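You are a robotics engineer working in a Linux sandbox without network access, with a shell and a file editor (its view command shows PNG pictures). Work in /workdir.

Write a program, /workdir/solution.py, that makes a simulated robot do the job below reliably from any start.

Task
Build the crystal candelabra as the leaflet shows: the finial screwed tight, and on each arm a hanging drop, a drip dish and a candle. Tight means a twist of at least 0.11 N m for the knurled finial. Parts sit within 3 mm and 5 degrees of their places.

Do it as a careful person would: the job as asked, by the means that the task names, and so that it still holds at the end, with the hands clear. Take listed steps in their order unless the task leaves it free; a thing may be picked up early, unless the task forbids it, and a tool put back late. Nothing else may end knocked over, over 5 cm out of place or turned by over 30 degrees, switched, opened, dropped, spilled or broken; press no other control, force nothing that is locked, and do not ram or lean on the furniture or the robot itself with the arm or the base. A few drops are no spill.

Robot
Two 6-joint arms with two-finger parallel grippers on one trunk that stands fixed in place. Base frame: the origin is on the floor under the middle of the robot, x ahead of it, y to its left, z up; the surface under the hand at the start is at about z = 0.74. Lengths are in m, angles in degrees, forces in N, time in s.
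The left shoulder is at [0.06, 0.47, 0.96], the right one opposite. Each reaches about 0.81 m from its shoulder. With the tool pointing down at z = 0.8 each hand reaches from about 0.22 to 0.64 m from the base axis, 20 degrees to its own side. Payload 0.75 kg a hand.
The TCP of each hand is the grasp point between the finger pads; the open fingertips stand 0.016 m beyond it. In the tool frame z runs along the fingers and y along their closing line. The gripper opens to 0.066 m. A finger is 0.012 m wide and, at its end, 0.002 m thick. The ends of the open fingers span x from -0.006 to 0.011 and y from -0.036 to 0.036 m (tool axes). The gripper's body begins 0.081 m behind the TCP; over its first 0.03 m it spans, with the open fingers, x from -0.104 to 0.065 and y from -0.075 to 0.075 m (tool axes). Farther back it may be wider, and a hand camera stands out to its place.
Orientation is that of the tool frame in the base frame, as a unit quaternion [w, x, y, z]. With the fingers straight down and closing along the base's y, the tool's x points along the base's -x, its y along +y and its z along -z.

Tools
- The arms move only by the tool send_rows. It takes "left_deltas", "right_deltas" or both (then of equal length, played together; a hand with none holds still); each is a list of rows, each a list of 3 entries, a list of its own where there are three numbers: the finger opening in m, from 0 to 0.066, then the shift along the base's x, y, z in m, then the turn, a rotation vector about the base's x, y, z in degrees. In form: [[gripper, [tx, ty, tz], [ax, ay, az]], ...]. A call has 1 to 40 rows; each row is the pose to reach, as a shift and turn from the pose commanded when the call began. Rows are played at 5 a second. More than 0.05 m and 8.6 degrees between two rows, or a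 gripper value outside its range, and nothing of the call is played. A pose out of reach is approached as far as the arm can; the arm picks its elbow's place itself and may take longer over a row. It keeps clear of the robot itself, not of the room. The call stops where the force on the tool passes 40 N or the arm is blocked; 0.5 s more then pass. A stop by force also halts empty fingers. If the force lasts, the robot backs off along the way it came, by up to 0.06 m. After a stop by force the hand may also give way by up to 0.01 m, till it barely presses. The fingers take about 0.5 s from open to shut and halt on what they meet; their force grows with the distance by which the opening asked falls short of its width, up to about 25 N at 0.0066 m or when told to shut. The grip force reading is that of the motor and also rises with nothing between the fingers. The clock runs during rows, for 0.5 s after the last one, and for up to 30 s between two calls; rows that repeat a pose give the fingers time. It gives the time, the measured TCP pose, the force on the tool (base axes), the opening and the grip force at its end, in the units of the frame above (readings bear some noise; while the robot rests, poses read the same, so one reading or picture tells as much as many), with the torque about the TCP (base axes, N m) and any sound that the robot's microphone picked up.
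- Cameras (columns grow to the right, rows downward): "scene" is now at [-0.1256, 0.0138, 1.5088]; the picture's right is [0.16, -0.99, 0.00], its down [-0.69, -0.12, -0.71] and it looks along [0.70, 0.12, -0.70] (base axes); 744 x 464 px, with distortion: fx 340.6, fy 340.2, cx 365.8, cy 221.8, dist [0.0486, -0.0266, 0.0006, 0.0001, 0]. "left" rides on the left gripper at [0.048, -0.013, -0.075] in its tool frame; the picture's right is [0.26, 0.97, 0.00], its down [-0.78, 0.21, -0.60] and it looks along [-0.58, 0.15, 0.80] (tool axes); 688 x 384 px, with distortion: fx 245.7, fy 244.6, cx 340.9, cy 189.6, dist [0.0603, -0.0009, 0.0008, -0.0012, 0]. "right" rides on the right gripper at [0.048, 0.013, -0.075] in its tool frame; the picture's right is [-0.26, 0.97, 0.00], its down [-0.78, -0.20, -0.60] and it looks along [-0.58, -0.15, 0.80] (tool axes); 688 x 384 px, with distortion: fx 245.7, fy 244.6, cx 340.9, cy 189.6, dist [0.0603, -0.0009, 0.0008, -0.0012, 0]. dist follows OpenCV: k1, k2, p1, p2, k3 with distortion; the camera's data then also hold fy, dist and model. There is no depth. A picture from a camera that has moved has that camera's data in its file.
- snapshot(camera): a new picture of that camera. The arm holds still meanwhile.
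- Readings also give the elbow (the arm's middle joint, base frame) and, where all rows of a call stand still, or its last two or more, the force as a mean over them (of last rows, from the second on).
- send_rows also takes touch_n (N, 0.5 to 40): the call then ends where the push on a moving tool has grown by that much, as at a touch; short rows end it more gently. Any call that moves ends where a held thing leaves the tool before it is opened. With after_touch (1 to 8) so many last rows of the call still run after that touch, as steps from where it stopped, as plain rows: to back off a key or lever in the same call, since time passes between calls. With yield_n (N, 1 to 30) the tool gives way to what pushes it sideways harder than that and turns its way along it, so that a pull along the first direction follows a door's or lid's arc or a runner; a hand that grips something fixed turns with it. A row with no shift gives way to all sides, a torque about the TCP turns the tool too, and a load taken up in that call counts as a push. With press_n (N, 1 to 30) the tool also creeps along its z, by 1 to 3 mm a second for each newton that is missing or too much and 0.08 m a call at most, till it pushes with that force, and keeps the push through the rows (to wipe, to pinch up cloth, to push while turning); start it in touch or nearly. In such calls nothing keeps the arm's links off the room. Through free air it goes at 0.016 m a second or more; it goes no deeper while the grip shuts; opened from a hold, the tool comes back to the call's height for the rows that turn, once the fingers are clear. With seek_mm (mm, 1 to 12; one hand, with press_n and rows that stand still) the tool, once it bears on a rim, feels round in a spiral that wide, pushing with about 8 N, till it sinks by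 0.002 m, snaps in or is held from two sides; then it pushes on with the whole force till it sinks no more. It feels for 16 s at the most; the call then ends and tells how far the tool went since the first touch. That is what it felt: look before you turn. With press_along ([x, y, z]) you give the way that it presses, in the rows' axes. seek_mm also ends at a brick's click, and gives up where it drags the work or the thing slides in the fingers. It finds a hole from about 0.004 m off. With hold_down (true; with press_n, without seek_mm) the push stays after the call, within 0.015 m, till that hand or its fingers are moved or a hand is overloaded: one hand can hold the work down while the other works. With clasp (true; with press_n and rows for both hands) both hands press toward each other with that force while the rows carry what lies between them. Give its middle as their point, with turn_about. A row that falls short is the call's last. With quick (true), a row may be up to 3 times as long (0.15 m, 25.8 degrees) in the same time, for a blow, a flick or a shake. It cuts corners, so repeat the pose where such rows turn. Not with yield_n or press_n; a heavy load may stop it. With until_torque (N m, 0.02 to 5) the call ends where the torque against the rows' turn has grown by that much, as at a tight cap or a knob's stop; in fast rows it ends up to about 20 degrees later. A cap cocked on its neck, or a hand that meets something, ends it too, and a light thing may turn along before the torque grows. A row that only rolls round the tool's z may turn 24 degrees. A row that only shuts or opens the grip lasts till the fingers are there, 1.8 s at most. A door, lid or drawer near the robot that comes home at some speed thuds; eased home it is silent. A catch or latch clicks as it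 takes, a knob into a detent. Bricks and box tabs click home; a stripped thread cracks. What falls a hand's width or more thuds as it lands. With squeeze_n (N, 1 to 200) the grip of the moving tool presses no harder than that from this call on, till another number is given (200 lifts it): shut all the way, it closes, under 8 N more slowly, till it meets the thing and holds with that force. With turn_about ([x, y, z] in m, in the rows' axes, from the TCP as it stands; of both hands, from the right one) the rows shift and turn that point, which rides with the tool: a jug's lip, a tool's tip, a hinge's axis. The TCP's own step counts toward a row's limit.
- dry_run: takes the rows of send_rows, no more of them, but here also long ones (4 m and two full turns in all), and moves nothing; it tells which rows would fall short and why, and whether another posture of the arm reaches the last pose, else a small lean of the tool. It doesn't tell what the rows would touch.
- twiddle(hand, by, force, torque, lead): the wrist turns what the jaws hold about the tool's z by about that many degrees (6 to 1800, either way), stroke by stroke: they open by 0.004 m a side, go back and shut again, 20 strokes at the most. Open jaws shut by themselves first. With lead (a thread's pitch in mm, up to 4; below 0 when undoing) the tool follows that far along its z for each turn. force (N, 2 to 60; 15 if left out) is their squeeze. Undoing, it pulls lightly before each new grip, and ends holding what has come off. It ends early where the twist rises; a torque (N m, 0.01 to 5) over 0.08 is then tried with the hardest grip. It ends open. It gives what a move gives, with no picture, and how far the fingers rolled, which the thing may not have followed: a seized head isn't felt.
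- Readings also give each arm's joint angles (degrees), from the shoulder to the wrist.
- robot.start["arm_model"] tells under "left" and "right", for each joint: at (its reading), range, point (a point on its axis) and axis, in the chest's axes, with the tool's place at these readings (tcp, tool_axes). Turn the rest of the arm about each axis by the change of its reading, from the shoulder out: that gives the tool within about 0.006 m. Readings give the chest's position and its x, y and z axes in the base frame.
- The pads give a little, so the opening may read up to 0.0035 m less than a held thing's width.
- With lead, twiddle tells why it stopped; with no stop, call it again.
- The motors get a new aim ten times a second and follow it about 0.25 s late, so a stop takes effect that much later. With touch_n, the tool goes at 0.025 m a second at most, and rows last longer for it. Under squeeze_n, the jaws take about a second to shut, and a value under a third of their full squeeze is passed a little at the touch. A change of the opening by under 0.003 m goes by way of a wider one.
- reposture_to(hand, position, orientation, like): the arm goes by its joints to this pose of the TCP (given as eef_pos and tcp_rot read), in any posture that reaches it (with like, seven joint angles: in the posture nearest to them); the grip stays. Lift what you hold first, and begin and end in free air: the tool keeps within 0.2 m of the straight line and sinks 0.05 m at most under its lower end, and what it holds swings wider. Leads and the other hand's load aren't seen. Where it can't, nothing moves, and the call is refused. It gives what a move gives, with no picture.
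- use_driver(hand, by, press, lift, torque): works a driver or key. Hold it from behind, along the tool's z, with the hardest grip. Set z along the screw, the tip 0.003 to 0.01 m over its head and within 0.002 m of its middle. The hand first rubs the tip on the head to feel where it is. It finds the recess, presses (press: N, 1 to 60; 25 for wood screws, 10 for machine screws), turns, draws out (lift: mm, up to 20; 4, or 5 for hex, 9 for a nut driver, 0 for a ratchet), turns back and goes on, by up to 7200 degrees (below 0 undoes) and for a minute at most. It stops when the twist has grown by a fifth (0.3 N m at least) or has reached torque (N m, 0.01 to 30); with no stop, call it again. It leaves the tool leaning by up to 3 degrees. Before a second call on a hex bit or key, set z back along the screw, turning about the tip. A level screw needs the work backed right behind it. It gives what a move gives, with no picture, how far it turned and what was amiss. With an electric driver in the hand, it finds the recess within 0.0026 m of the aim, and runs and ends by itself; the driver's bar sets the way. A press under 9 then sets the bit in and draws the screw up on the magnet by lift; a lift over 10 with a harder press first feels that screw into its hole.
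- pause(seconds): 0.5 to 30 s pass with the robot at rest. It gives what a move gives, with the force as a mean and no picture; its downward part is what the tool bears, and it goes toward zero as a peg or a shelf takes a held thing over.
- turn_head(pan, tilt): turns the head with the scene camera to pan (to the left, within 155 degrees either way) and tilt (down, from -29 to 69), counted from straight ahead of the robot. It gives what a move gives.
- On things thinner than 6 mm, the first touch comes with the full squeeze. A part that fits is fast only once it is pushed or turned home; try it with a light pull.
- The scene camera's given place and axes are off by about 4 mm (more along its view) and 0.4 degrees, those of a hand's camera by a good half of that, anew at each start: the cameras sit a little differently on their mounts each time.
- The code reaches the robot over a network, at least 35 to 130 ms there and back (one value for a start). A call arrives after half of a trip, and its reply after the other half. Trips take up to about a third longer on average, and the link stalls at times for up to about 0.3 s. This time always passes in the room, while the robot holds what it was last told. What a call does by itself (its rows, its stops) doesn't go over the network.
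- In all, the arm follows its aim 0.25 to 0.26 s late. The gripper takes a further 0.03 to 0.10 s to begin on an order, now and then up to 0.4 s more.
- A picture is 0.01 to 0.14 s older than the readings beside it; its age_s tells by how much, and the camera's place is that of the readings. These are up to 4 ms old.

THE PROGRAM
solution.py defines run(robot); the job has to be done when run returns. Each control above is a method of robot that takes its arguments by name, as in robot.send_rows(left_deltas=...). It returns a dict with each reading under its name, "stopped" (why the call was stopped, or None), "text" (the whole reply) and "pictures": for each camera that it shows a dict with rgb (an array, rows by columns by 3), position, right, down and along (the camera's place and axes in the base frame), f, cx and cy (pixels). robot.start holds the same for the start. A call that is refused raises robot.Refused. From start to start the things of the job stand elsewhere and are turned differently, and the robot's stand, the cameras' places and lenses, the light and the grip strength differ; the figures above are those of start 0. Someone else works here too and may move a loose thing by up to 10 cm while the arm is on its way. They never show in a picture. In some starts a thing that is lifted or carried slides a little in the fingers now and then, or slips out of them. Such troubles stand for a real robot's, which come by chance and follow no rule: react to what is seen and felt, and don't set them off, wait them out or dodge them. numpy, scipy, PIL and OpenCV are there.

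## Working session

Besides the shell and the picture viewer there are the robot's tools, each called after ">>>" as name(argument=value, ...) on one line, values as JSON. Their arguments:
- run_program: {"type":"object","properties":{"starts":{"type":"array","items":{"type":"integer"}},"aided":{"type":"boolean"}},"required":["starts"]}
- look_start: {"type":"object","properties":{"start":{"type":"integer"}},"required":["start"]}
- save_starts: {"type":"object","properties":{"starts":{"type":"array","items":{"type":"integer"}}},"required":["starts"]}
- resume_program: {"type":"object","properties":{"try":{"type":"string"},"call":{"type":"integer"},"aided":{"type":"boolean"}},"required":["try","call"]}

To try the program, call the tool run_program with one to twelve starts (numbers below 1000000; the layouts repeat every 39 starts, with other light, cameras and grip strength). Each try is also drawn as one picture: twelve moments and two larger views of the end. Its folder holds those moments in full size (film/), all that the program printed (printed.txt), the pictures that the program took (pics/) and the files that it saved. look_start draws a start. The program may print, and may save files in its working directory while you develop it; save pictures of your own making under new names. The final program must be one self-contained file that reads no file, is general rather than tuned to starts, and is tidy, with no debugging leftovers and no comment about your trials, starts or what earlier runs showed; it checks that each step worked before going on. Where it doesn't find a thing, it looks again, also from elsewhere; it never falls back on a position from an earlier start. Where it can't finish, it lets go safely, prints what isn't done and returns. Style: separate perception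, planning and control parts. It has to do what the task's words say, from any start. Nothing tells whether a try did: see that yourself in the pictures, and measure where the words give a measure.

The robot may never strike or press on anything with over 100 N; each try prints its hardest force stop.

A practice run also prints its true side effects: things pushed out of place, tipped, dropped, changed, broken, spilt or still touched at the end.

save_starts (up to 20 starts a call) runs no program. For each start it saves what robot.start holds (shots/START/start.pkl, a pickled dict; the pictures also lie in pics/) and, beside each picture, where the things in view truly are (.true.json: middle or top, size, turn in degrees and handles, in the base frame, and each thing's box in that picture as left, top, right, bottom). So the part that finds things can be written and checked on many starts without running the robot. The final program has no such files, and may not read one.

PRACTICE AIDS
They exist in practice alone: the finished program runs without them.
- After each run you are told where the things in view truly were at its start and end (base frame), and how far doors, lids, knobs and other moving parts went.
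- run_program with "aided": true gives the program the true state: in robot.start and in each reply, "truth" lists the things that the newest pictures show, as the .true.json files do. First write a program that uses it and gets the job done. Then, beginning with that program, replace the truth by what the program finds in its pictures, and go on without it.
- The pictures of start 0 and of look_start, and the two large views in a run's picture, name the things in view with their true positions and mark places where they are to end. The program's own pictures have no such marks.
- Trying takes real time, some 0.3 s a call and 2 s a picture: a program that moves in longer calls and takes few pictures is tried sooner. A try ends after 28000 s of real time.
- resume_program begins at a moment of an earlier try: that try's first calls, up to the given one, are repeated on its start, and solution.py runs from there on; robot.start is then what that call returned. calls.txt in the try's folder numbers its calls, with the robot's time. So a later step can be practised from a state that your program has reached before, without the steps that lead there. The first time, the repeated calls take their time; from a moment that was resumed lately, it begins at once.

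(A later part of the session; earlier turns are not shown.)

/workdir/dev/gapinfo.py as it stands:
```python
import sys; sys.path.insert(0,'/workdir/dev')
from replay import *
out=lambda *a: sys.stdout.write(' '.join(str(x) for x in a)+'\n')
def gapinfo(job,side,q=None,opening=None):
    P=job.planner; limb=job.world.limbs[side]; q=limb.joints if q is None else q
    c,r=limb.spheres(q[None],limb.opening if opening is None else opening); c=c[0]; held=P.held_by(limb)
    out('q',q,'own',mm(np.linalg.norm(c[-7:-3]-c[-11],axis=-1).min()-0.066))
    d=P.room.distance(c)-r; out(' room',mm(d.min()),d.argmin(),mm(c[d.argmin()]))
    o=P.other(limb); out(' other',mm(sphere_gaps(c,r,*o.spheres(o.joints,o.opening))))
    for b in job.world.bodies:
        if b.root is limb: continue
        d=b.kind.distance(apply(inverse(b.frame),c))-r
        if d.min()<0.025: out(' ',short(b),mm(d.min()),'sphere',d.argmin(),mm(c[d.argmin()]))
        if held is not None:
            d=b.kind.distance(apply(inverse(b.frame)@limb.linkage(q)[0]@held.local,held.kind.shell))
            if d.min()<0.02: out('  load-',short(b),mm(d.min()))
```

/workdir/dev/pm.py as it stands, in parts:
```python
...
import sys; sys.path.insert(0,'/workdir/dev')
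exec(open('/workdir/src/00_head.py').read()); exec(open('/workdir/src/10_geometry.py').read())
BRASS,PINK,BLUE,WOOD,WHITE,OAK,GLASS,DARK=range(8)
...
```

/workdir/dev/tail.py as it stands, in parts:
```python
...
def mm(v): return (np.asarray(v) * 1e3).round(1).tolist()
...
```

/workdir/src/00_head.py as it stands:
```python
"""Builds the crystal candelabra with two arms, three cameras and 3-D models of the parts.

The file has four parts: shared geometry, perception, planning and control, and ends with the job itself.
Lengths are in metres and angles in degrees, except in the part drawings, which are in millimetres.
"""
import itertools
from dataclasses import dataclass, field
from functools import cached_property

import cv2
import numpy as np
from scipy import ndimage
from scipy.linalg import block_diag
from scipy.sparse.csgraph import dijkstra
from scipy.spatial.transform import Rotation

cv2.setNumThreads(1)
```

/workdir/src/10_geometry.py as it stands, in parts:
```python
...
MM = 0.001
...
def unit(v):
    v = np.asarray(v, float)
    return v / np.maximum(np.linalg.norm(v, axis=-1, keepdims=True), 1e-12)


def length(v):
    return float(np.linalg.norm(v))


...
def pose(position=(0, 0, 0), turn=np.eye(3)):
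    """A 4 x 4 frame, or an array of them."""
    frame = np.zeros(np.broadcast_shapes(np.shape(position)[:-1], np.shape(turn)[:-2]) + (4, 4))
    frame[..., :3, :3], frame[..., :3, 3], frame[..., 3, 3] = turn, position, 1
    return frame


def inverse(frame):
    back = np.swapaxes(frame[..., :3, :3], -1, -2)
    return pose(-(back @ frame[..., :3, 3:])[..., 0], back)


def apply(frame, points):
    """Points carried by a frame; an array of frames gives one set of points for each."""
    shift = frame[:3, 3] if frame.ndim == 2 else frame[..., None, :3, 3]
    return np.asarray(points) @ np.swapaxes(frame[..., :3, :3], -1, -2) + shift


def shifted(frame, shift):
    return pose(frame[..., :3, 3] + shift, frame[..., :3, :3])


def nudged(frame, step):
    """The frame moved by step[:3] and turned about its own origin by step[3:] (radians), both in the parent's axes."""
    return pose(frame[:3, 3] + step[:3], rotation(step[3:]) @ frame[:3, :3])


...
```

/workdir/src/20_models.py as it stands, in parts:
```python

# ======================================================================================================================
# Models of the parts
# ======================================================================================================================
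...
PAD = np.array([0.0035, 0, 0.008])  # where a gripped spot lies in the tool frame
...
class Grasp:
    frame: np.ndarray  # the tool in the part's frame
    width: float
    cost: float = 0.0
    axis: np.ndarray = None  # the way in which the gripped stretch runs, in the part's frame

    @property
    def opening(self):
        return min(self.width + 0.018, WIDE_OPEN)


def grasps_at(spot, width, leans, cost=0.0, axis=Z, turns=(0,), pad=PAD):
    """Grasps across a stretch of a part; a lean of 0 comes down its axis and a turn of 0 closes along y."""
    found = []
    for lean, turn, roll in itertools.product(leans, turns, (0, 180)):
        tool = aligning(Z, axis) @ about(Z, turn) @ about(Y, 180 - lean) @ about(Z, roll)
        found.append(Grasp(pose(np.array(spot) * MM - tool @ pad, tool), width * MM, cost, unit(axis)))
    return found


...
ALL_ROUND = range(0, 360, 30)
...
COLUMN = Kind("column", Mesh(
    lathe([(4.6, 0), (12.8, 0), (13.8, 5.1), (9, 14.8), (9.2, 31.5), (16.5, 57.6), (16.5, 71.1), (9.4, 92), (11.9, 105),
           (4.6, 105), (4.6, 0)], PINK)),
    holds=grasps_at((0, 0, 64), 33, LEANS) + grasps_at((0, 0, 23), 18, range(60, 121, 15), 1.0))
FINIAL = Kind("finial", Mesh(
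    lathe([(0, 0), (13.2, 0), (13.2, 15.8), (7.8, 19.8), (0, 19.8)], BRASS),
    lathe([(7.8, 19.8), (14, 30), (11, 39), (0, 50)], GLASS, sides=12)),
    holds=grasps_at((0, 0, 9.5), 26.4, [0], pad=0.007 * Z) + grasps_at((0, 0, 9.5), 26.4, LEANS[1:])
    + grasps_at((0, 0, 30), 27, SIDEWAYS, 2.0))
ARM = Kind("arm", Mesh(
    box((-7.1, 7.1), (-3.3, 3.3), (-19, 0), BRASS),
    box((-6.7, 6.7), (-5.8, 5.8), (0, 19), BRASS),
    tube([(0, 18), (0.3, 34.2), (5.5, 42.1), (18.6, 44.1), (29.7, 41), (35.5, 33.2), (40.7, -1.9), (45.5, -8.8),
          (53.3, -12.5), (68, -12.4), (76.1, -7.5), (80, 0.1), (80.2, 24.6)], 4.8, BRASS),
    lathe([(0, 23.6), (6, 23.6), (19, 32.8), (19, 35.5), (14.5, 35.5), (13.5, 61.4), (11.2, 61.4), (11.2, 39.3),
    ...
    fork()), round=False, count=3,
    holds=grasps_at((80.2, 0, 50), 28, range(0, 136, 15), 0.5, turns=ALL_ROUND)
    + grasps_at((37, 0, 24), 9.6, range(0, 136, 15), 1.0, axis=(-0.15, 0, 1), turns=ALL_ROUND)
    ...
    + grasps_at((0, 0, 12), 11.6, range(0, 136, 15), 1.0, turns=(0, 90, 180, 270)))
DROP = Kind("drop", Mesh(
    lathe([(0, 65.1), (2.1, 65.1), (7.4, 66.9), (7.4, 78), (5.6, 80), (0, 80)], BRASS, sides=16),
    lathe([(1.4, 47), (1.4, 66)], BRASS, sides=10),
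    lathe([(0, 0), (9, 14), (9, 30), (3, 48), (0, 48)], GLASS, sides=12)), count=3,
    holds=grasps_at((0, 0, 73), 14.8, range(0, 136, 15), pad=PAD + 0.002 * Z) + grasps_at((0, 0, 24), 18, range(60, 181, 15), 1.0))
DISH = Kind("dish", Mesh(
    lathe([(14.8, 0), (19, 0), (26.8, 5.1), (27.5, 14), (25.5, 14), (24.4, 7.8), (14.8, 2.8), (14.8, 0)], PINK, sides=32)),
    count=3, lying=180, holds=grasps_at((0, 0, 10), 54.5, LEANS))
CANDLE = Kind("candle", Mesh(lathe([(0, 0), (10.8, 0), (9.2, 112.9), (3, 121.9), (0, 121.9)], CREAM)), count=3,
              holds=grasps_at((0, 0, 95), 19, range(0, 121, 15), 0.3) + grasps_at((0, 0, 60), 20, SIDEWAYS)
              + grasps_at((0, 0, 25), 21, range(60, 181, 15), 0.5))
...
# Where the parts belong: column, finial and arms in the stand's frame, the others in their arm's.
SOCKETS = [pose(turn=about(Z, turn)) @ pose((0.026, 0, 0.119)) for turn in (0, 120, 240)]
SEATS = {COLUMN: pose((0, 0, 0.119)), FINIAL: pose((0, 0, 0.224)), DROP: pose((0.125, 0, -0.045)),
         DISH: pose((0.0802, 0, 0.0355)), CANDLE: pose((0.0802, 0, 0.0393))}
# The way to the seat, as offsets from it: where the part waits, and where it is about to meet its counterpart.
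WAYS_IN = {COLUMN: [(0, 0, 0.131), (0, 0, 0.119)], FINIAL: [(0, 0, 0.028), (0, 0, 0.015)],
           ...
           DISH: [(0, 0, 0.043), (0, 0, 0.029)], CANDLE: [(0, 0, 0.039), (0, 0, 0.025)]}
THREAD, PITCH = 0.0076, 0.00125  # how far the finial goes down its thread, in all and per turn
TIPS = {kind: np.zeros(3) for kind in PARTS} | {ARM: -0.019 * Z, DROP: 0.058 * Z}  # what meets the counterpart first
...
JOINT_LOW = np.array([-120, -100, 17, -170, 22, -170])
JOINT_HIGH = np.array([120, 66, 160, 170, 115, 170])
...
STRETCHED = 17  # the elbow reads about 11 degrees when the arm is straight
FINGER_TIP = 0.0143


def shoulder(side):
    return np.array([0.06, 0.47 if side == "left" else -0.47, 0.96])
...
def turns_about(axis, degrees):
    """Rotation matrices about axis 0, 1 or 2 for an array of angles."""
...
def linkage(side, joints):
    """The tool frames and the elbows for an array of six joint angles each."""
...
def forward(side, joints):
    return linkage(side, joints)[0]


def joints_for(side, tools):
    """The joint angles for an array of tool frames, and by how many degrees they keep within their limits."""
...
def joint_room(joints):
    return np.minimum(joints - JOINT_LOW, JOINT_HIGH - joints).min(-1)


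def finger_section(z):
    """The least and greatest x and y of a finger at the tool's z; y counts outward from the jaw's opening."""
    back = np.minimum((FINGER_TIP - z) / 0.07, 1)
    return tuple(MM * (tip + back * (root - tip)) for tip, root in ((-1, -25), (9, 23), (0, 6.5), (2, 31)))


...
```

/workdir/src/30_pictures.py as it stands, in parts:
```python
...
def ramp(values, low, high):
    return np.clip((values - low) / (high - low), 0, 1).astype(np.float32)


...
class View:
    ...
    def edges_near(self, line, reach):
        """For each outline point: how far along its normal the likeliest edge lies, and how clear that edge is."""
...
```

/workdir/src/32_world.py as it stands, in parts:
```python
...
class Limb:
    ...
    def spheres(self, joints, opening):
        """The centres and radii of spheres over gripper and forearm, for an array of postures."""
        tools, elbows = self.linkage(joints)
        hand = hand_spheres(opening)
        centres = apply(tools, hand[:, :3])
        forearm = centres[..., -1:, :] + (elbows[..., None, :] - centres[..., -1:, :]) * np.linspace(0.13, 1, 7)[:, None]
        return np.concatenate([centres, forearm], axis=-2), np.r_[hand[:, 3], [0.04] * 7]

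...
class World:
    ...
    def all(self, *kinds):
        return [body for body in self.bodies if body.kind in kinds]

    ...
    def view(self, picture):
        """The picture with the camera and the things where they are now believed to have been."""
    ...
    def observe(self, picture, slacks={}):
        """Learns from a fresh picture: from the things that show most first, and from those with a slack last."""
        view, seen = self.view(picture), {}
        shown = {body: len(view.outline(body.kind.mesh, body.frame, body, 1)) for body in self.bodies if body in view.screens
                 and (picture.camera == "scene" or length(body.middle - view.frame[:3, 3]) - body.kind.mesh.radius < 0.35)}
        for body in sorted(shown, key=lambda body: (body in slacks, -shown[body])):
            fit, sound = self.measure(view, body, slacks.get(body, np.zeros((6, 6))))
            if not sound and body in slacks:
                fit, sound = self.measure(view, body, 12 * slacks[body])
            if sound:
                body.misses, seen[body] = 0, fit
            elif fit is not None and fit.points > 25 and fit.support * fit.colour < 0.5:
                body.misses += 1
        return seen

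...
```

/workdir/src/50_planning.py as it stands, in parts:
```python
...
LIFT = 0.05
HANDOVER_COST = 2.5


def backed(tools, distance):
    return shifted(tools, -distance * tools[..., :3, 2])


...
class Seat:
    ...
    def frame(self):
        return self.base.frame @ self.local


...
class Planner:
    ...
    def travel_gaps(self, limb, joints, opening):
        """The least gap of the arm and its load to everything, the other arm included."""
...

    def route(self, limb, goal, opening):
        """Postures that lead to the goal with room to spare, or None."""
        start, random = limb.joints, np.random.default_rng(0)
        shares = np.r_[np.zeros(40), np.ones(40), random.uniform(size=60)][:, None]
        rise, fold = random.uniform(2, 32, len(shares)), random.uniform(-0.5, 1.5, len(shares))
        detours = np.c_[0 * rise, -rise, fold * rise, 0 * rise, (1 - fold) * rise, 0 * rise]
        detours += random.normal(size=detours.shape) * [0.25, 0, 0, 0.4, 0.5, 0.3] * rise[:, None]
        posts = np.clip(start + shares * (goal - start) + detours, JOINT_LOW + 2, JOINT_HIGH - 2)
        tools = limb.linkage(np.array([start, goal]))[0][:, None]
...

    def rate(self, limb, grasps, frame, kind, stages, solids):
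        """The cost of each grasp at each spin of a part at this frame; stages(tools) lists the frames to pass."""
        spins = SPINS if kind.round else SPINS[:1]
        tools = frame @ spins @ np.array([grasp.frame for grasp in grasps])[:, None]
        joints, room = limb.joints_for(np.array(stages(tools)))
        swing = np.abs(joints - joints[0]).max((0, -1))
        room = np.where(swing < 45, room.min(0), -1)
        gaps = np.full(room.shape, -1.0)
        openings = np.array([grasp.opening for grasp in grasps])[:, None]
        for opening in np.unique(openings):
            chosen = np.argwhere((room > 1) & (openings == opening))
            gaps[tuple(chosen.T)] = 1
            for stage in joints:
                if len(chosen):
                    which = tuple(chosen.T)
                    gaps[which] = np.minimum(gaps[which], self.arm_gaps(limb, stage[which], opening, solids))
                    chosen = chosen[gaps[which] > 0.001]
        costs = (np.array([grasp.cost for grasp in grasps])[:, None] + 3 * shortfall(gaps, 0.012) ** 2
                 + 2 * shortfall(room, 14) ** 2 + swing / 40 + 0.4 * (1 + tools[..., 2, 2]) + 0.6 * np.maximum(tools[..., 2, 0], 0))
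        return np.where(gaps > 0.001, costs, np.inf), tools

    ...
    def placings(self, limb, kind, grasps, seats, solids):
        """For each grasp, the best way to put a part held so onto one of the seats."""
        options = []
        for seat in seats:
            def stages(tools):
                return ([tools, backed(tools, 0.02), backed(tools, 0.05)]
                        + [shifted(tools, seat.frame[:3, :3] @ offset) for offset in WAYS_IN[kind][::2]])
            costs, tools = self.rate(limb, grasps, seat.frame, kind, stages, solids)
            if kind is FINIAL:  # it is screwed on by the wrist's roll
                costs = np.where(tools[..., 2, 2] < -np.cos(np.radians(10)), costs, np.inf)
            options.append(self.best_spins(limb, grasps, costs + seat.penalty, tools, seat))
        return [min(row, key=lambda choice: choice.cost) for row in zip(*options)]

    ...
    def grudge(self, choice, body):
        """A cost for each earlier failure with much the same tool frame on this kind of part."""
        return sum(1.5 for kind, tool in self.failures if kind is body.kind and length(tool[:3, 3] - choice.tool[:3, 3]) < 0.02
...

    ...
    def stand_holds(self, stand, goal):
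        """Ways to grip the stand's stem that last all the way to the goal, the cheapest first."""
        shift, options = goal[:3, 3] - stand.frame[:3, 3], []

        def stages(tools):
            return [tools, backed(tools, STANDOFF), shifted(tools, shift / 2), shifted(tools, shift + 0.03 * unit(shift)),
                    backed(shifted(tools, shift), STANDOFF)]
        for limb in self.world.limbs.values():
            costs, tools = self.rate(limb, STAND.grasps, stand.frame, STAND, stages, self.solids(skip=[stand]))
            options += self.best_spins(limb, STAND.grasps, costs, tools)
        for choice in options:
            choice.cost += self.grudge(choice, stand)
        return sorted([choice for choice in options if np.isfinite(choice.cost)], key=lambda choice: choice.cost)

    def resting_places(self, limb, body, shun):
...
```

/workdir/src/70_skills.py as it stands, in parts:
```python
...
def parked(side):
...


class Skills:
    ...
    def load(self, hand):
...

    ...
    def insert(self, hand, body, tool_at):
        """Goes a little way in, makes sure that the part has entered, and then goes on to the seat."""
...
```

View /tmp/a.png

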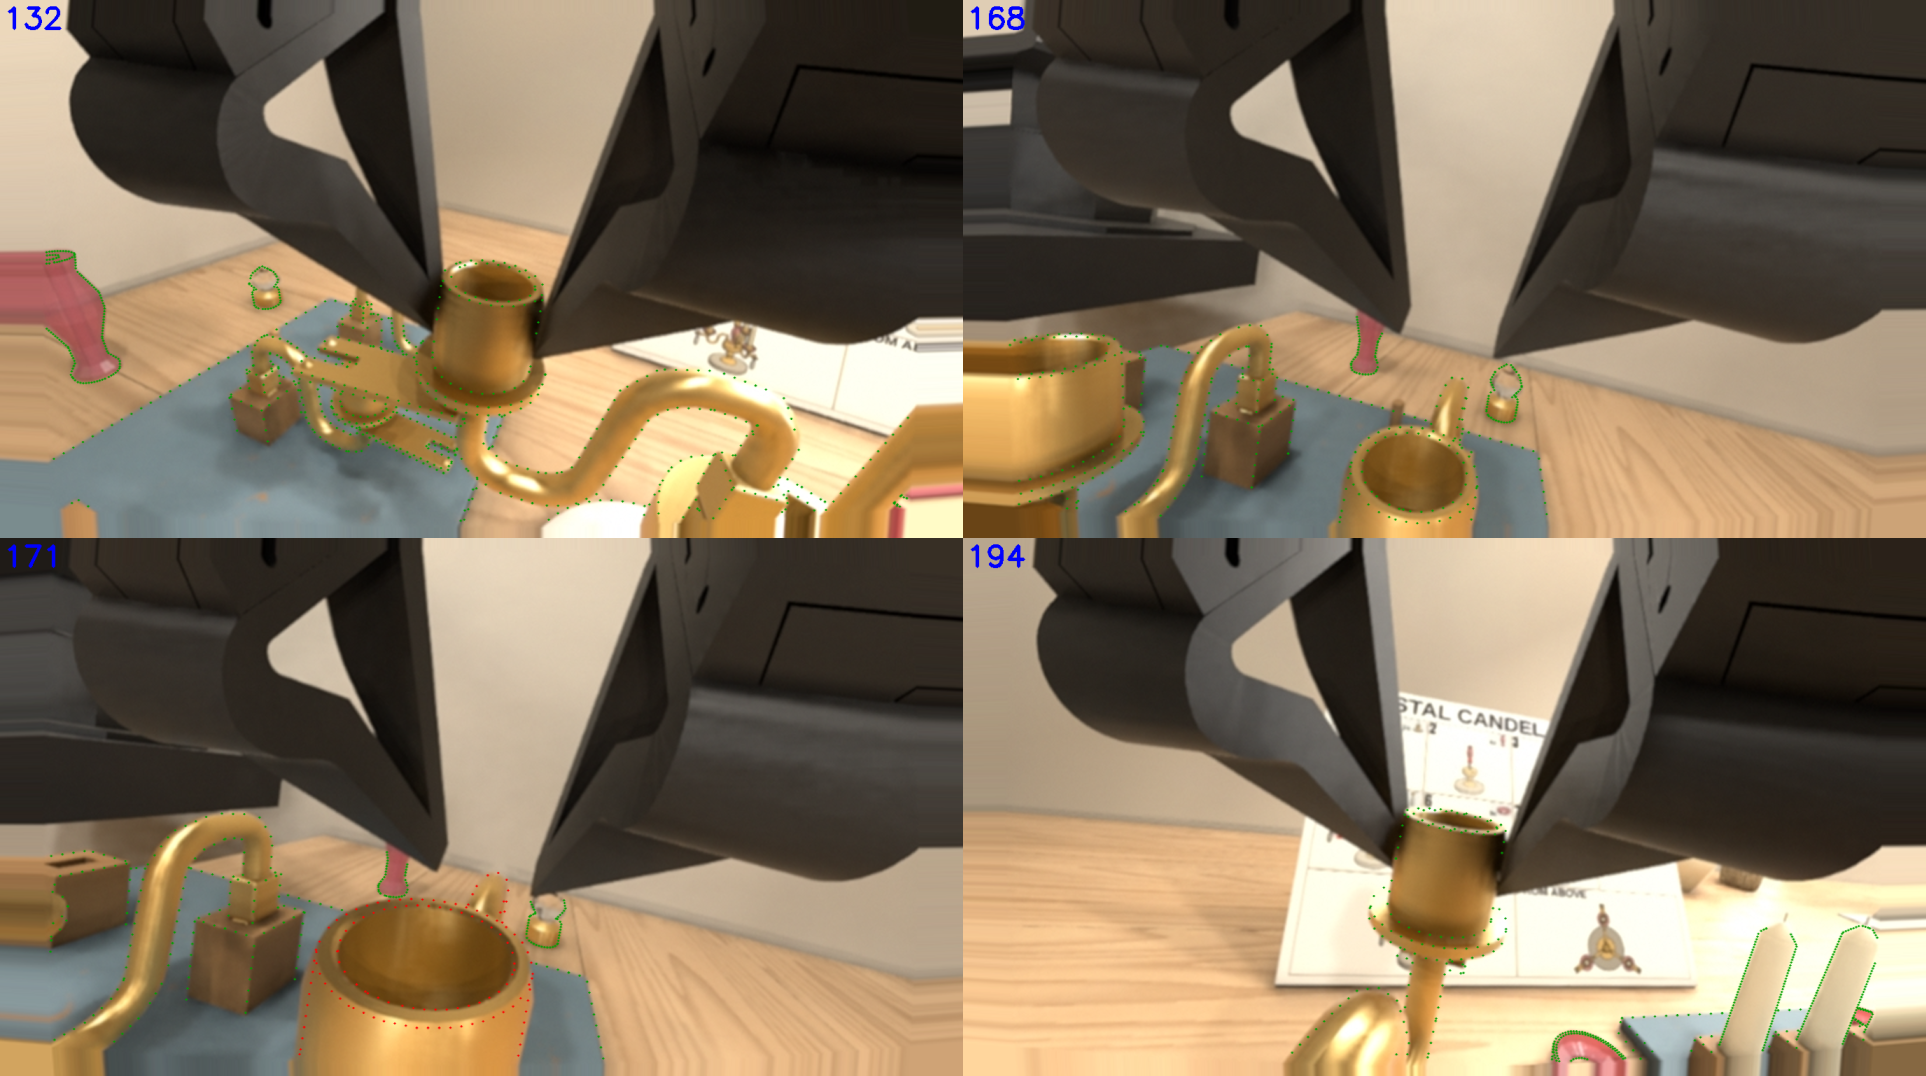

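```bash
cd /workdir; sed -n '24,295p' src/30_pictures.py
```

```text
class Picture:
    """An undistorted picture, its colour cues, and how the arms stood when it was taken."""

    def __init__(self, camera, data, postures):
        self.camera, self.postures = camera, postures
        self.focal, self.centre = np.array([data["f"], data["fy"]]), np.array([data["cx"], data["cy"]])
        self.size = np.array(data["rgb"].shape[1::-1])
        matrix = np.array([[data["f"], 0, data["cx"]], [0, data["fy"], data["cy"]], [0, 0, 1]])
        source = cv2.initUndistortRectifyMap(matrix, np.array(data["dist"], float), None, matrix,
                                             tuple(self.size.tolist()), cv2.CV_32FC2)[0]
        self.rgb = cv2.remap(np.ascontiguousarray(data["rgb"]), source, None, cv2.INTER_CUBIC,
                             borderMode=cv2.BORDER_REPLICATE)
        self.valid = ((source > 3) & (source < self.size - 4)).all(-1)
        self.lab = cv2.cvtColor(self.rgb.astype(np.float32) / 255, cv2.COLOR_RGB2Lab) * np.float32([0.6, 1, 1])
        self.cues = self.colour_cues()
        self.slopes = {}

    def colour_cues(self):
        """For some materials, how much each pixel looks like it, from 0 to 1."""
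        smooth = cv2.GaussianBlur(self.rgb.astype(np.float32), (0, 0), 0.6)
        red, green, blue = np.moveaxis(np.log(smooth + 6), -1, 0)
        yellow = 2 * green - red - blue
        plain = self.valid & (np.abs(yellow - 0.07) < 0.12) & (smooth[..., 0] > 110) & (smooth[..., 0] < 250)
        yellow -= np.median(yellow[plain]) if plain.mean() > 0.02 else 0.07
        lit, clipped = ramp(smooth.max(-1), 45, 75), ramp(smooth[..., 0], 246, 254)
        brass = ramp(yellow - 0.07 * clipped, 0.07, 0.2) * lit
        streak = ramp(cv2.morphologyEx(smooth[..., 1], cv2.MORPH_TOPHAT, np.ones((11, 11))), 15, 45) * ramp(red - blue, 0.03, 0.1)
        shine = np.maximum(streak, ramp(smooth[..., 1], 236, 250)) * (0.4 + 0.5 * cv2.dilate(brass, np.ones((9, 9))))
        return {BRASS: np.maximum(brass, shine),
                PINK: ramp(-yellow, 0.1, 0.25) * lit,
                SHADE: ramp(-smooth.max(-1), -130, -70)}

    @cached_property
    def warmth(self):
        """The log of red over blue: high on wood, low on wax and below zero on the boards."""
        smooth = cv2.GaussianBlur(self.rgb.astype(np.float32), (0, 0), 1.0)
        return np.log((smooth[..., 0] + 20) / (smooth[..., 2] + 20))

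    def likely(self, material):
        """A cue to search by; wax is told from the wood around it."""
        if material != CREAM:
            return self.cues[material]
        wood = np.percentile(self.warmth[self.valid & (self.lab[..., 0] > 30)], 70)
        return ramp(wood - self.warmth, 0.06, 0.14) * ramp(self.warmth, -0.05, 0.03) * ramp(self.lab[..., 0], 30, 38)

    def project(self, points):
        return points[..., :2] / np.maximum(points[..., 2:], 1e-3) * self.focal + self.centre

    def shows(self, pixels):
        inside = ((pixels > 0) & (pixels < self.size - 1)).all(-1)
        column, row = np.moveaxis(np.where(inside[..., None], pixels + 0.5, 0).astype(int), -1, 0)
        return inside & self.valid[row, column]

    def slope_map(self, material):
        """Per pixel: the direction of any edge as a double angle, and the slope of the material's cue."""
        if material not in self.slopes:
            slope = lambda image, *way: cv2.Sobel(cv2.GaussianBlur(image, (0, 0), 1.0), -1, *way) / 8
            if material is None:
                gx, gy = slope(self.lab, 1, 0), slope(self.lab, 0, 1)
                xx, xy, yy = (gx * gx).sum(-1), (gx * gy).sum(-1), (gy * gy).sum(-1)
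                layers = np.dstack([xx - yy, 2 * xy]) / (xx + yy + 2)[..., None]
            else:
                layers = 5 * np.dstack([slope(self.cues[material], 1, 0), slope(self.cues[material], 0, 1)])
            self.slopes[material] = cv2.GaussianBlur(layers * self.valid[..., None], (0, 0), 1.3)
        return self.slopes[material]


@dataclass
class Outline:
    """Points on the edges that a model shows to a camera."""
    points: np.ndarray  # in the model's frame
    pixels: np.ndarray
    normals: np.ndarray  # in the picture, pointing away from the nearer face
    rim: np.ndarray  # true on the silhouette, false on creases
    material: np.ndarray

    def __len__(self):
        return len(self.points)

    def __getitem__(self, which):
        return Outline(*(values[which] for values in vars(self).values()))


class View:
    """A picture with its camera's frame and the things that stand in the way in it."""

    def __init__(self, picture, frame, solids=(), balls=np.zeros((0, 4))):
        self.picture, self.frame, self.to_camera = picture, frame, inverse(frame)
        self.screens = {key: self.facets(mesh, place) for key, mesh, place in solids if self.may_show(mesh, place)}
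        self.balls = np.c_[apply(self.to_camera, balls[:, :3]), balls[:, 3]]

    def pixels(self, points):
        return self.picture.project(apply(self.to_camera, points))

    def on_level(self, pixels, height):
        """Where the rays through pixels meet a level plane."""
        rays = np.insert((pixels - self.picture.centre) / self.picture.focal, 2, 1, axis=-1) @ self.frame[:3, :3].T
        return self.frame[:3, 3] + rays * (height - self.frame[2, 3]) / np.minimum(rays[..., 2:], -1e-3)

    def from_above(self, image, height):
        """An image of this view, laid onto the cells of the floor plan at a height."""
        plane = self.to_camera[:3] @ np.c_[[CELL, 0, 0, 0], [0, CELL, 0, 0], [*PLAN_CORNER, height, 1]]
        matrix = (np.r_[np.c_[np.diag(self.picture.focal), self.picture.centre], [Z]] @ plane)[:, [1, 0, 2]]
        return cv2.warpPerspective(image, matrix, PLAN_SHAPE[::-1], flags=cv2.WARP_INVERSE_MAP | cv2.INTER_LINEAR)

    def may_show(self, mesh, place):
        middle = apply(self.to_camera @ place, mesh.middle)
        spread = (self.picture.size / 2 + 10) / self.picture.focal
        return bool((np.abs(middle[:2]) - spread * middle[2] < mesh.radius * np.hypot(1, spread)).all())

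    def facets(self, mesh, place):
        """The triangles that face the camera, as rows of (column, row, depth), and their materials."""
        local = self.to_camera @ place
        facing = mesh.normals @ inverse(local)[:3, 3] > mesh.offsets
        vertices = apply(local, mesh.vertices)
        facing &= (vertices[mesh.faces, 2] > 0.004).all(1)
        return np.c_[self.picture.project(vertices), vertices[:, 2]][mesh.faces[facing]], mesh.material[facing]

    def hidden(self, pixels, depths, own, key):
        """Which points lie behind the model's own triangles, other things or the robot."""
        facets = np.concatenate([own] + [screen[0] for other, screen in self.screens.items() if other is not key])
        low, high = facets[..., :2].min(1), facets[..., :2].max(1)
        near = (high > pixels.min(0)).all(1) & (low < pixels.max(0)).all(1) & (facets[..., 2].min(1) < depths.max())
        facets, low, high = facets[near], low[near], high[near]
        column, row = pixels.T[..., None]
        i, j = np.nonzero((column > low[:, 0]) & (column < high[:, 0]) & (row > low[:, 1]) & (row < high[:, 1]))
        spokes = facets[j, :, :2] - pixels[i, None]
        shares = spokes[:, [1, 2, 0], 0] * spokes[:, [2, 0, 1], 1] - spokes[:, [1, 2, 0], 1] * spokes[:, [2, 0, 1], 0]
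        shares /= shares.sum(1, keepdims=True) + 1e-12
        covered = np.zeros(len(pixels), bool)
        covered[i[(shares > 0).all(1) & ((shares / facets[j, :, 2]).sum(1) > 1 / (depths[i] - 0.0008))]] = True
        rays = unit(np.insert((pixels - self.picture.centre) / self.picture.focal, 2, 1, axis=1))
        along = rays @ self.balls[:, :3].T
        aside = (self.balls[:, :3] ** 2).sum(1) - along ** 2
        return covered | ((aside < self.balls[:, 3] ** 2) & (along > 0) & (along < (depths / rays[:, 2])[:, None])).any(1)

    def outline(self, mesh, place, key=None, most=260):
        """Evenly spaced points on the model's visible edges."""
        local = self.to_camera @ place
        facing = mesh.normals @ inverse(local)[:3, 3] > mesh.offsets
        first, second = facing[mesh.beside].T
        vertices = apply(local, mesh.vertices)
        edges = np.flatnonzero(((first != second) | (first & mesh.sharp)) & (vertices[mesh.edges, 2] > 0.03).any(1))
        ends = vertices[mesh.edges[edges]]
        behind = np.maximum(0.03 - ends[..., 2:], 0) / np.maximum(np.abs(ends[:, ::-1, 2:] - ends[..., 2:]), 1e-9)
        ends = ends + behind * (ends[:, ::-1] - ends)
        runs = np.diff(self.picture.project(ends), axis=1)[:, 0]
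        marks = np.r_[0, np.cumsum(np.linalg.norm(runs, axis=1))]
        at = np.arange(1, marks[-1], np.clip(marks[-1] / most, 2, 8))
        k = np.searchsorted(marks, at) - 1
        share = (at - marks[k]) / (marks[k + 1] - marks[k])
        weights = np.c_[1 - share, share] / ends[k, :, 2]
        points = (ends[k] * weights[..., None]).sum(1) / weights.sum(1, keepdims=True)
        pixels, normals = self.picture.project(points), unit(runs[k])[:, ::-1] * [1, -1]
        faces = np.where(first[edges], *mesh.beside[edges].T)[k]
        inward = self.picture.project(0.98 * points + 0.02 * vertices[mesh.faces[faces]].mean(1)) - pixels
        normals *= np.where((inward * normals).sum(1) > 0, -1, 1)[:, None]
        line = Outline(apply(inverse(local), points), pixels, normals, (first != second)[edges][k], mesh.material[faces])
        shown = self.picture.shows(pixels)
        line, depths = line[shown], points[shown, 2]
        if not len(line):
            return line
        beside = line.pixels + 0.3 * line.normals * line.rim[:, None]
        return line[~self.hidden(beside, depths, self.facets(mesh, place)[0], key)]

    def flow(self, points, pivot):
        """How the pixels of points move with a small shift and a small turn about the pivot: (n, 2, 6)."""
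        seen = apply(self.to_camera, points)
        rows = self.frame[:3, :2].T - (seen[:, :2] / seen[:, 2:])[..., None] * self.frame[:3, 2]
        rows = rows * (self.picture.focal / seen[:, 2:])[..., None]
        return np.concatenate([rows, np.cross((points - pivot)[:, None], rows)], axis=-1)

    def edges_near(self, line, reach):
        """For each outline point: how far along its normal the likeliest edge lies, and how clear that edge is."""
        steps = np.arange(-reach - 2, reach + 2.01, 0.5)
        places = line.pixels[:, None] + line.normals[:, None] * steps[:, None]
        sideways = 1.2 * line.normals[:, None, ::-1] * [1, -1]
        colours = sum(sample(self.picture.lab, places + k * sideways) for k in (-1, 0, 1)) / 3
        contrast = np.linalg.norm(colours[:, 6:-2] - colours[:, 2:-6], axis=-1)
        merit = np.minimum(contrast, 16) / 16
        for material in set(line.material) & set(self.picture.cues):
            mine = line.material == material
            cue = sample(self.picture.cues[material], places[mine])
            inner, outer = np.maximum(cue[:, :-8], cue[:, 2:-6]), cue[:, 8:]
            merit[mine] *= 0.3 + 0.7 * inner + np.maximum(inner - outer, 0) * line.rim[mine, None]
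        steps = steps[4:-4]
        merit[:, 1:-1] *= (contrast[:, 1:-1] >= contrast[:, 2:]) & (contrast[:, 1:-1] > contrast[:, :-2])
        k = 1 + (merit * np.exp(-(steps / reach) ** 2))[:, 1:-1].argmax(1)
        rows = np.arange(len(line))
        before, peak, after = (contrast[rows, k + d] for d in (-1, 0, 1))
        offsets = steps[k] + np.clip(0.25 * (before - after) / np.minimum(before - 2 * peak + after, -1e-6), -0.5, 0.5)
        return offsets, ramp(peak, 2, 8) * ramp(merit[rows, k], 0.05, 0.45) * np.where(line.material == GLASS, 0.3, 1)

    def likeness(self, line, pixels):
        """How well the outline matches the picture when its points lie at other pixels; one value for each set."""
        nx, ny = line.normals.T
        score = np.einsum("kni,ni->k", sample(self.picture.slope_map(None), pixels), np.c_[nx * nx - ny * ny, 2 * nx * ny])
        for material in set(line.material[line.rim]) & set(self.picture.cues):
            mine = line.rim & (line.material == material)
            score -= np.einsum("kni,ni->k", sample(self.picture.slope_map(material), pixels[:, mine]), line.normals[mine])
        return score


def best_sample(score, mean, root, rounds=6, count=500):
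    """Cross-entropy search for the best vector near mean; root scales unit noise, and far-off vectors cost a little."""
    random = np.random.default_rng(0)
    centre, spread = np.zeros(root.shape[1]), np.eye(root.shape[1]) * 1.3
    for _ in range(rounds):
        noise = centre + random.normal(size=(count, len(centre))) @ spread.T
        best = noise[np.argsort(0.004 * (noise ** 2).sum(1) - score(mean + noise @ root.T))[:count // 20]]
        centre, spread = best[:count // 60].mean(0), np.linalg.cholesky(0.8 * np.cov(best.T) + 0.12 * spread @ spread.T)
    return mean + root @ centre


@dataclass
class Fit:
    frame: np.ndarray
    step: np.ndarray  # the shift of the model's middle, and the turn about it, from the first guess
    information: np.ndarray
    pull: np.ndarray  # the information vector that belongs to it
    surprise: float  # the step's squared size in units of the spread
    points: int  # visible outline points
    support: float  # their share that lies on an edge in the picture
    colour: float  # their share that has the right colour on its inner side
    doubt: float  # how many pixels wide the search was


def fit_model(kind, guess, spread, views, key=None):
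    """Moves a model from the guess, within the spread (a 6 x 6 covariance), onto the edges in the views."""
    mesh, middle = kind.mesh, apply(guess, kind.mesh.middle)
    moved = lambda step: shifted(turned_about(guess, rotation(step[3:]), middle), step[:3])
    lines = [(view, view.outline(mesh, guess, key)) for view in views if view.may_show(mesh, guess)]
    lines = [(view, line) for view, line in lines if len(line) >= 8]
    if not lines:
        return None
    flows = [view.flow(apply(guess, line.points), middle) for view, line in lines]
    doubt = max(np.sqrt(np.einsum("nai,ij,naj->n", flow, spread, flow).mean()) for flow in flows)
    step, prior = np.zeros(6), np.linalg.inv(spread)
    if doubt > 3:
        def score(steps):
            return sum(view.likeness(line, line.pixels + (steps @ flow.reshape(-1, 6).T).reshape(len(steps), -1, 2))
                       for (view, line), flow in zip(lines, flows)) / sum(len(line) for _, line in lines)
        step = best_sample(score, step, np.linalg.cholesky(spread))
    for turn, reach in enumerate((6, 4, 3, 2.5, 2, 2) if doubt > 1.5 else (3.5, 2.5, 2)):
        frame = moved(step)
        if turn in (0, 2) and doubt > 1.5:
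            lines = [(view, view.outline(mesh, frame, key)) for view, _ in lines]
            lines = [(view, line) for view, line in lines if len(line)]
        information, slope, hits, colours = np.zeros((6, 6)), np.zeros(6), [], []
        for view, line in lines:
            points = apply(frame, line.points)
            line.pixels = view.pixels(points)
            offsets, clear = view.edges_near(line, reach)
            rows = np.einsum("na,nai->ni", line.normals, view.flow(points, middle + step[:3]))
            weights = clear / (1 + (offsets / (0.45 * reach)) ** 2) ** 2 * min(1.0, 150 / len(line))
            information += rows.T @ (rows * weights[:, None])
            slope += rows.T @ (weights * offsets)
            hits.append(((np.abs(offsets) < 1.2) & (clear > 0.25))[line.material != GLASS])
            for material in set(line.material) & {BRASS, PINK}:
                inner = (line.pixels - 1.5 * line.normals)[None, line.material == material]
                colours.append(sample(view.picture.cues[material], inner)[0] > 0.3)
        if kind.round:
            spinless = np.eye(6) - np.outer(*[np.r_[0, 0, 0, frame[:3, 2]]] * 2)
            information, slope = spinless @ information @ spinless, spinless @ slope
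        pull = slope + information @ step
        step = np.linalg.solve(information + prior, pull)
    hits = np.concatenate(hits or [[]])
    if len(hits) < 8:
        return None
    return Fit(moved(step), step, information, pull, step @ prior @ step, len(hits), hits.mean(),
               np.concatenate(colours).mean() if colours else 1.0, doubt)
```

```bash
cd /workdir; cp -r src /tmp/src_before5; python - <<'E'
def edit(f,*pairs):
    s=open(f).read()
    for a,b in pairs:
        if isinstance(a,tuple):
            i=s.index(a[0]); j=s.index(a[1],i) if a[1] else len(s); s=s[:i]+b+s[j:]
        else:
            assert s.count(a)==1,(f,a,s.count(a)); s=s.replace(a,b)
    open(f,'w').write(s)
open('dev/ed.py','w').write('''def edit(f,*pairs):
    f='/workdir/'+f; s=open(f).read()
    for a,b in pairs:
        if isinstance(a,tuple):
            i=s.index(a[0]); j=s.index(a[1],i) if a[1] else len(s); s=s[:i]+b+s[j:]
        else:
            assert s.count(a)==1,(f,a,s.count(a)); s=s.replace(a,b)
    open(f,'w').write(s)
''')
edit('src/00_head.py',("from dataclasses import dataclass, field","from dataclasses import dataclass, field, replace"))
edit('src/20_models.py',
("""    axis: np.ndarray = None  # the way in which the gripped stretch runs, in the part's frame
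""","""    axis: np.ndarray = None  # the way in which the gripped stretch runs, in the part's frame
    handicap: float = 0.0  # a further cost for putting the part in, where it may twist in the fingers
"""),
("turns=(0,), pad=PAD):","turns=(0,), pad=PAD, handicap=0.0):"),
("width * MM, cost, unit(axis)))","width * MM, cost, unit(axis), handicap))"),
(("    holds=grasps_at((80.2, 0, 50)","DROP = Kind"),"""    holds=grasps_at((80.2, 0, 48), 28, range(0, 136, 15), 0.3, turns=(90, 270))
    + grasps_at((80.2, 0, 48), 28, range(0, 136, 15), 0.3, turns=(60, 120, 240, 300), handicap=1.6)
    + grasps_at((80.2, 0, 48), 28, range(0, 136, 15), 0.5, turns=(0, 30, 150, 180, 210, 330), handicap=5)
    + grasps_at((37, 0, 24), 9.6, range(0, 136, 15), 1.0, axis=(-0.15, 0, 1), turns=ALL_ROUND, handicap=5)
    + grasps_at((14, 0, 44), 9.6, range(0, 91, 15), 1.0, turns=(0, 180), handicap=6)
    + grasps_at((0, 0, 12), 11.6, range(0, 136, 15), 0.6, turns=(0, 90, 180, 270), handicap=1))
"""),
("pose((0.026, 0, 0.119)) for turn","pose((0.026, 0, 0.1174)) for turn"),
(("# The way to the seat, as offsets","THREAD, PITCH"),"""# Offsets from the seat: where the part first meets its counterpart, and where its straight way in ends.
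WAYS_IN = {kind: np.array(way) * MM for kind, way in {
    COLUMN: [(0, 0, 116), (0, 0, 0)], FINIAL: [(0, 0, 11), (0, 0, 7.6)], ARM: [(0, 0, 19.8), (0, 0, 0)],
    DROP: [(14.6, 0, 9), (0, 0, 9)], DISH: [(0, 0, 25.9), (0, 0, 0)], CANDLE: [(0, 0, 22.1), (0, 0, 0)]}.items()}
WAITING = 0.017  # how far before its counterpart a part is held for a last look
"""),
("""# ======================================================================================================================
# Model of the robot""","""def short_of(kind, distance):
    \"\"\"The offset from the seat at which a part is that far from meeting its counterpart.\"\"\"
    first, last = WAYS_IN[kind]
    return first + distance * unit(first - last)


# ======================================================================================================================
# Model of the robot"""),
("FINGER_TIP = 0.0143\n","FINGER_TIP = 0.0143\nSTIFFNESS = np.array([155, 320, 230, 80, 50, 15])  # of the joints, in N m per radian\nPAD_STIFFNESS = 11  # of a gripped part against twisting, in N m per radian\n"),
("def finger_section(z):",'''def levers(side, joints, point):
    """How a point of the tool moves for a radian of each joint: 6 x 3."""
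    points = apply(forward(side, joints + np.r_[np.zeros((1, 6)), 0.01 * np.eye(6)]), point[None])[:, 0]
    return (points[1:] - points[0]) / np.radians(0.01)


def strain(side, joints, point, force):
    """By how many degrees the joints must be led on for a point of the tool to push with this force."""
    return np.degrees(levers(side, joints, point) @ force / STIFFNESS)


def finger_section(z):'''))

edit('src/30_pictures.py',
("""            offsets, clear = view.edges_near(line, reach)
""","""            coarse = np.clip(0.095 / np.median(apply(view.to_camera, points)[:, 2]), 1, 2)  # near edges show the model's faults
            offsets, clear = view.edges_near(line, reach * coarse)
"""),
("(offsets / (0.45 * reach)) ** 2) ** 2 * min(1.0, 150 / len(line))","(offsets / (0.45 * reach * coarse)) ** 2) ** 2 * min(1.0, 150 / len(line)) / coarse ** 2"),
("(np.abs(offsets) < 1.2) &","(np.abs(offsets) < 1.2 * coarse) &"))
edit('src/32_world.py',("fit.support * fit.colour < 0.5:","fit.support * fit.colour < 0.3:"))

edit('src/50_planning.py',
(("    def route(self, limb, goal, opening):","    def rate(self"),'''    def way_out(self, limb, joints, opening, random):
        """Postures that lead in small steps from a narrow place into the open."""
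        trail, gap = [joints], self.travel_gaps(limb, joints[None], opening)[0]
        while gap < 0.028 and len(trail) < 14:
            tool = limb.linkage(trail[-1])[0]
            steps = np.c_[0.009 * unit(random.normal(size=(60, 3)) + 0.5 * Z), 0.02 * random.normal(size=(60, 3))]
            steps = np.r_[steps, [np.r_[0.009 * way, 0, 0, 0] for way in (Z, -tool[:3, 2])]]
            options, room = limb.joints_for(np.array([nudged(tool, step) for step in steps]))
            gaps = np.where(room > min(joint_room(joints), 0) - 1, self.travel_gaps(limb, options, opening), -1)
            best = np.argmax(np.minimum(gaps, 0.03) + 0.2 * steps[:, :3] @ unit(Z - tool[:3, 2]))
            if gaps[best] < gap - 0.0015:
                break
            gap = gaps[best]
            trail.append(options[best])
        return np.array(trail[1:]).reshape(-1, 6)

    def posts(self, limb, goal, opening):
        """Free postures for a way to be strung from: start, goal, ways out of both, and detours."""
        start, random = limb.joints, np.random.default_rng(len(self.failures))
        trails = [self.way_out(limb, end, opening, random) for end in (start, goal)]
        shares = np.r_[np.zeros(40), np.ones(40), random.uniform(size=60)][:, None]
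        rise, fold = random.uniform(2, 36, len(shares)), random.uniform(-0.5, 1.5, len(shares))
        detours = np.c_[0 * rise, -rise, fold * rise, 0 * rise, (1 - fold) * rise, 0 * rise]
        detours += random.normal(size=detours.shape) * [0.25, 0, 0, 0.4, 0.5, 0.3] * rise[:, None]
        detours = np.clip(start + shares * (goal - start) + detours, JOINT_LOW + 2, JOINT_HIGH - 2)
        tools = limb.linkage(np.array([start, goal] + [trail[-1] for trail in trails if len(trail)]))[0][:, None]
        ways = np.r_[[Z], turns_about(2, np.arange(0, 360, 60)) @ (0.9, 0, 0.45)]
        exits = [exit for far in (0.04, 0.11) for exit in (shifted(tools, far * ways), backed(tools, far))]
        exits, room = limb.joints_for(np.concatenate(exits, 1).reshape(-1, 4, 4))
        others = np.r_[exits[room > 0], detours]
        return np.concatenate([[start, goal], *trails, others[self.travel_gaps(limb, others, opening) > 0.012]])

    def route(self, limb, goal, opening):
        """Postures that lead to the goal with room to spare, or None. Near its ends a way may be as narrow as they are."""
        posts = self.posts(limb, goal, opening)
        gaps, ends = self.travel_gaps(limb, posts[:2], opening), limb.spheres(posts[:2], opening)[0][:, [0, -11]]
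        if gaps[1] < -0.003:
            return None
        lengths = np.linalg.norm((posts[:, None] - posts) * [9, 9, 6, 3, 3, 1.5], axis=-1) * MM + 0.04

        @cache
        def clearance(a, b):
            joints = np.linspace(posts[a], posts[b], 2 + int(lengths[a, b] / 0.012))
            gone = np.linalg.norm(limb.spheres(joints, opening)[0][:, None, [0, -11]] - ends, axis=-1).max(-1)
            return self.travel_gaps(limb, joints, opening), gone

        def clear(a, b, margin, growth):
            found, gone = clearance(min(a, b), max(a, b))
            return (found >= np.minimum((np.minimum(gaps - 0.002, 0.6 * gaps) + growth * gone).min(1), margin)).all()

        for margin, growth in ((0.025, 0.15), (0.015, 0.08), (0.009, 0.03)):
            graph = lengths.copy()
            for _ in range(300):
                before = dijkstra(graph, indices=1, return_predecessors=True)[1]
                if before[0] < 0:
                    break
                path = [0]
                while path[-1] != 1:
                    path.append(before[path[-1]])
                blocked = [(a, b) for a, b in zip(path, path[1:]) if not clear(a, b, margin, growth)]
                if not blocked:
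                    return posts[path[1:]]
                for a, b in blocked:
                    graph[a, b] = graph[b, a] = 0
        return None

'''),
("""        options = []
        for seat in seats:
            def stages(tools):
                return ([tools, backed(tools, 0.02), backed(tools, 0.05)]
                        + [shifted(tools, seat.frame[:3, :3] @ offset) for offset in WAYS_IN[kind][::2]])
""","""        options, camera = [], inverse(self.world.cameras[limb.side].local)
        tips = apply(camera @ inverse(np.array([grasp.frame for grasp in grasps])), TIPS[kind][None])[:, 0]
        unseen = ramp((np.abs(tips[:, :2]) / np.maximum(tips[:, 2:], MM) / [1.4, 0.78]).max(1), 0.6, 1)
        extra = (np.array([grasp.handicap for grasp in grasps]) + 1.2 * unseen)[:, None]
        for seat in seats:
            def stages(tools):
                return ([tools, backed(tools, 0.02), backed(tools, 0.05)]
                        + [shifted(tools, seat.frame[:3, :3] @ offset) for offset in (short_of(kind, WAITING), WAYS_IN[kind].mean(0))])
"""),
("costs + seat.penalty, tools, seat))","costs + extra + seat.penalty, tools, seat))"),
("""        for choice in options:
            choice.cost += self.grudge(choice, stand)
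        return sorted([choice for choice in options if np.isfinite(choice.cost)], key=lambda choice: choice.cost)
""","""        options = [choice for choice in options if np.isfinite(choice.cost)]
        for choice in options:
            arm = choice.limb.side, choice.limb.joints_for(choice.tool)[0], PAD
            lag = np.radians(strain(*arm, DRAG * unit(shift))) @ levers(*arm)
            choice.cost += self.grudge(choice, stand) + (length(lag) / 0.04) ** 2
        return sorted(options, key=lambda choice: choice.cost)
"""),
("HANDOVER_COST = 2.5\n","HANDOVER_COST = 2.5\nDRAG = 25  # N, about what it takes to slide the stand\n"))
edit('src/00_head.py',("from functools import cached_property","from functools import cache, cached_property"))
E
cat > /tmp/m.py <<'E'
import sys; sys.path.insert(0,'/workdir/dev')
from gapinfo import *
for d,n,side in (('020_start13','s39','left'),('020_start11','s224','left'),('020_start18','s261','right')):
    job=load(d,n); t0=time.time(); l=job.world.limbs[side]; p=job.planner.route(l,parked(side),l.opening); out(d,p,time.time()-t0)
job=load('020_start13','25'); l=job.world.limbs['left'];t0=time.time(); p=job.planner.route(l,parked('left'),l.opening); out(d,p,time.time()-t0)
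E
python /tmp/m.py
```

```text
020_start13 None 2.8253443241119385
020_start11 [[ -1.4 -36.1 114.7  -1.5  91.5   8.5]] 0.06367969512939453
020_start18 [[ 41.   41.7  58.5 -19.   65.1  67.7]
 [ -1.4 -36.1 114.7  -1.5  91.5   8.5]] 0.7672512531280518
020_start18 [[ -1.4 -36.1 114.7  -1.5  91.5   8.5]] 0.01967597007751465
```

```bash
cd /workdir; cat > /tmp/m.py <<'E'
import sys; sys.path.insert(0,'/workdir/dev')
from gapinfo import *
job=load('020_start13','s39'); l=job.world.limbs['left']; P=job.planner
tr=P.way_out(l,l.joints,l.opening,np.random.default_rng(0)); out(tr, P.travel_gaps(l,tr,l.opening)*1e3, l.linkage(tr)[0][:,:3,3]*1e3, mm(l.frame[:3,3]))
gapinfo(job,'left',tr[-1])
job=load('020_start11','s224'); l=job.world.limbs['left']; P=job.planner
out(P.travel_gaps(l,np.linspace(l.joints,parked('left'),60),l.opening)*1e3)
E
python /tmp/m.py
```

```text
[[ 75.3  49.6  79.7 -64.8  75.2 123.6]
 [ 75.7  46.8  83.3 -65.3  73.1 124.5]
 [ 76.7  46.5  83.5 -65.7  74.5 125.6]
 [ 77.5  45.2  84.8 -66.3  73.9 124.9]
 [ 77.6  42.6  87.6 -65.5  72.4 123.3]
 [ 77.3  42.6  84.6 -62.8  74.2 121.2]
 [ 77.6  41.1  87.  -65.3  74.1 122.7]
 [ 77.6  40.1  86.9 -65.   74.6 121.6]
 [ 77.1  38.8  86.9 -64.4  73.5 120.8]
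 [ 77.   38.5  86.3 -65.3  74.3 121.4]] [12.2 12.4 15.4 19.8 20.6 22.9 21.9 23.8 25.9 29.1] [[343.4  34.9 826.5]
 [338.4  36.9 833.8]
 [331.1  35.7 838.9]
 [325.3  32.9 845.2]
 [321.3  38.1 851.3]
 [322.2  34.7 859.7]
 [322.4  38.3 867.9]
 [322.4  38.3 877. ]
 [325.1  36.  885.3]
 [328.4  34.4 893.6]] [344.9, 39.0, 818.6]
q [ 77.   38.5  86.3 -65.3  74.3 121.4] own 53.8
 room 29.8 65 [229.8, 25.6, 891.2]
 other 398.1
[ -4.7  -0.2   1.5   8.7  14.2  19.1  23.6  29.6  36.7  45.8  54.3  63.   85.3  91.   93.7 104.3 165.5 162.  162.7 166.6 170.4 172.2 162.5 162.5 160.6 150.7 150.  140.  140.  138.3 130.  124.7 124.7
 121.2 111.6 110.  110.  110.  110.  110.  100.  100.  100.   94.1  90.   90.   90.   90.   90.   90.   90.   90.   90.   70.   70.   90.   85.   90.   90.   70. ]
```

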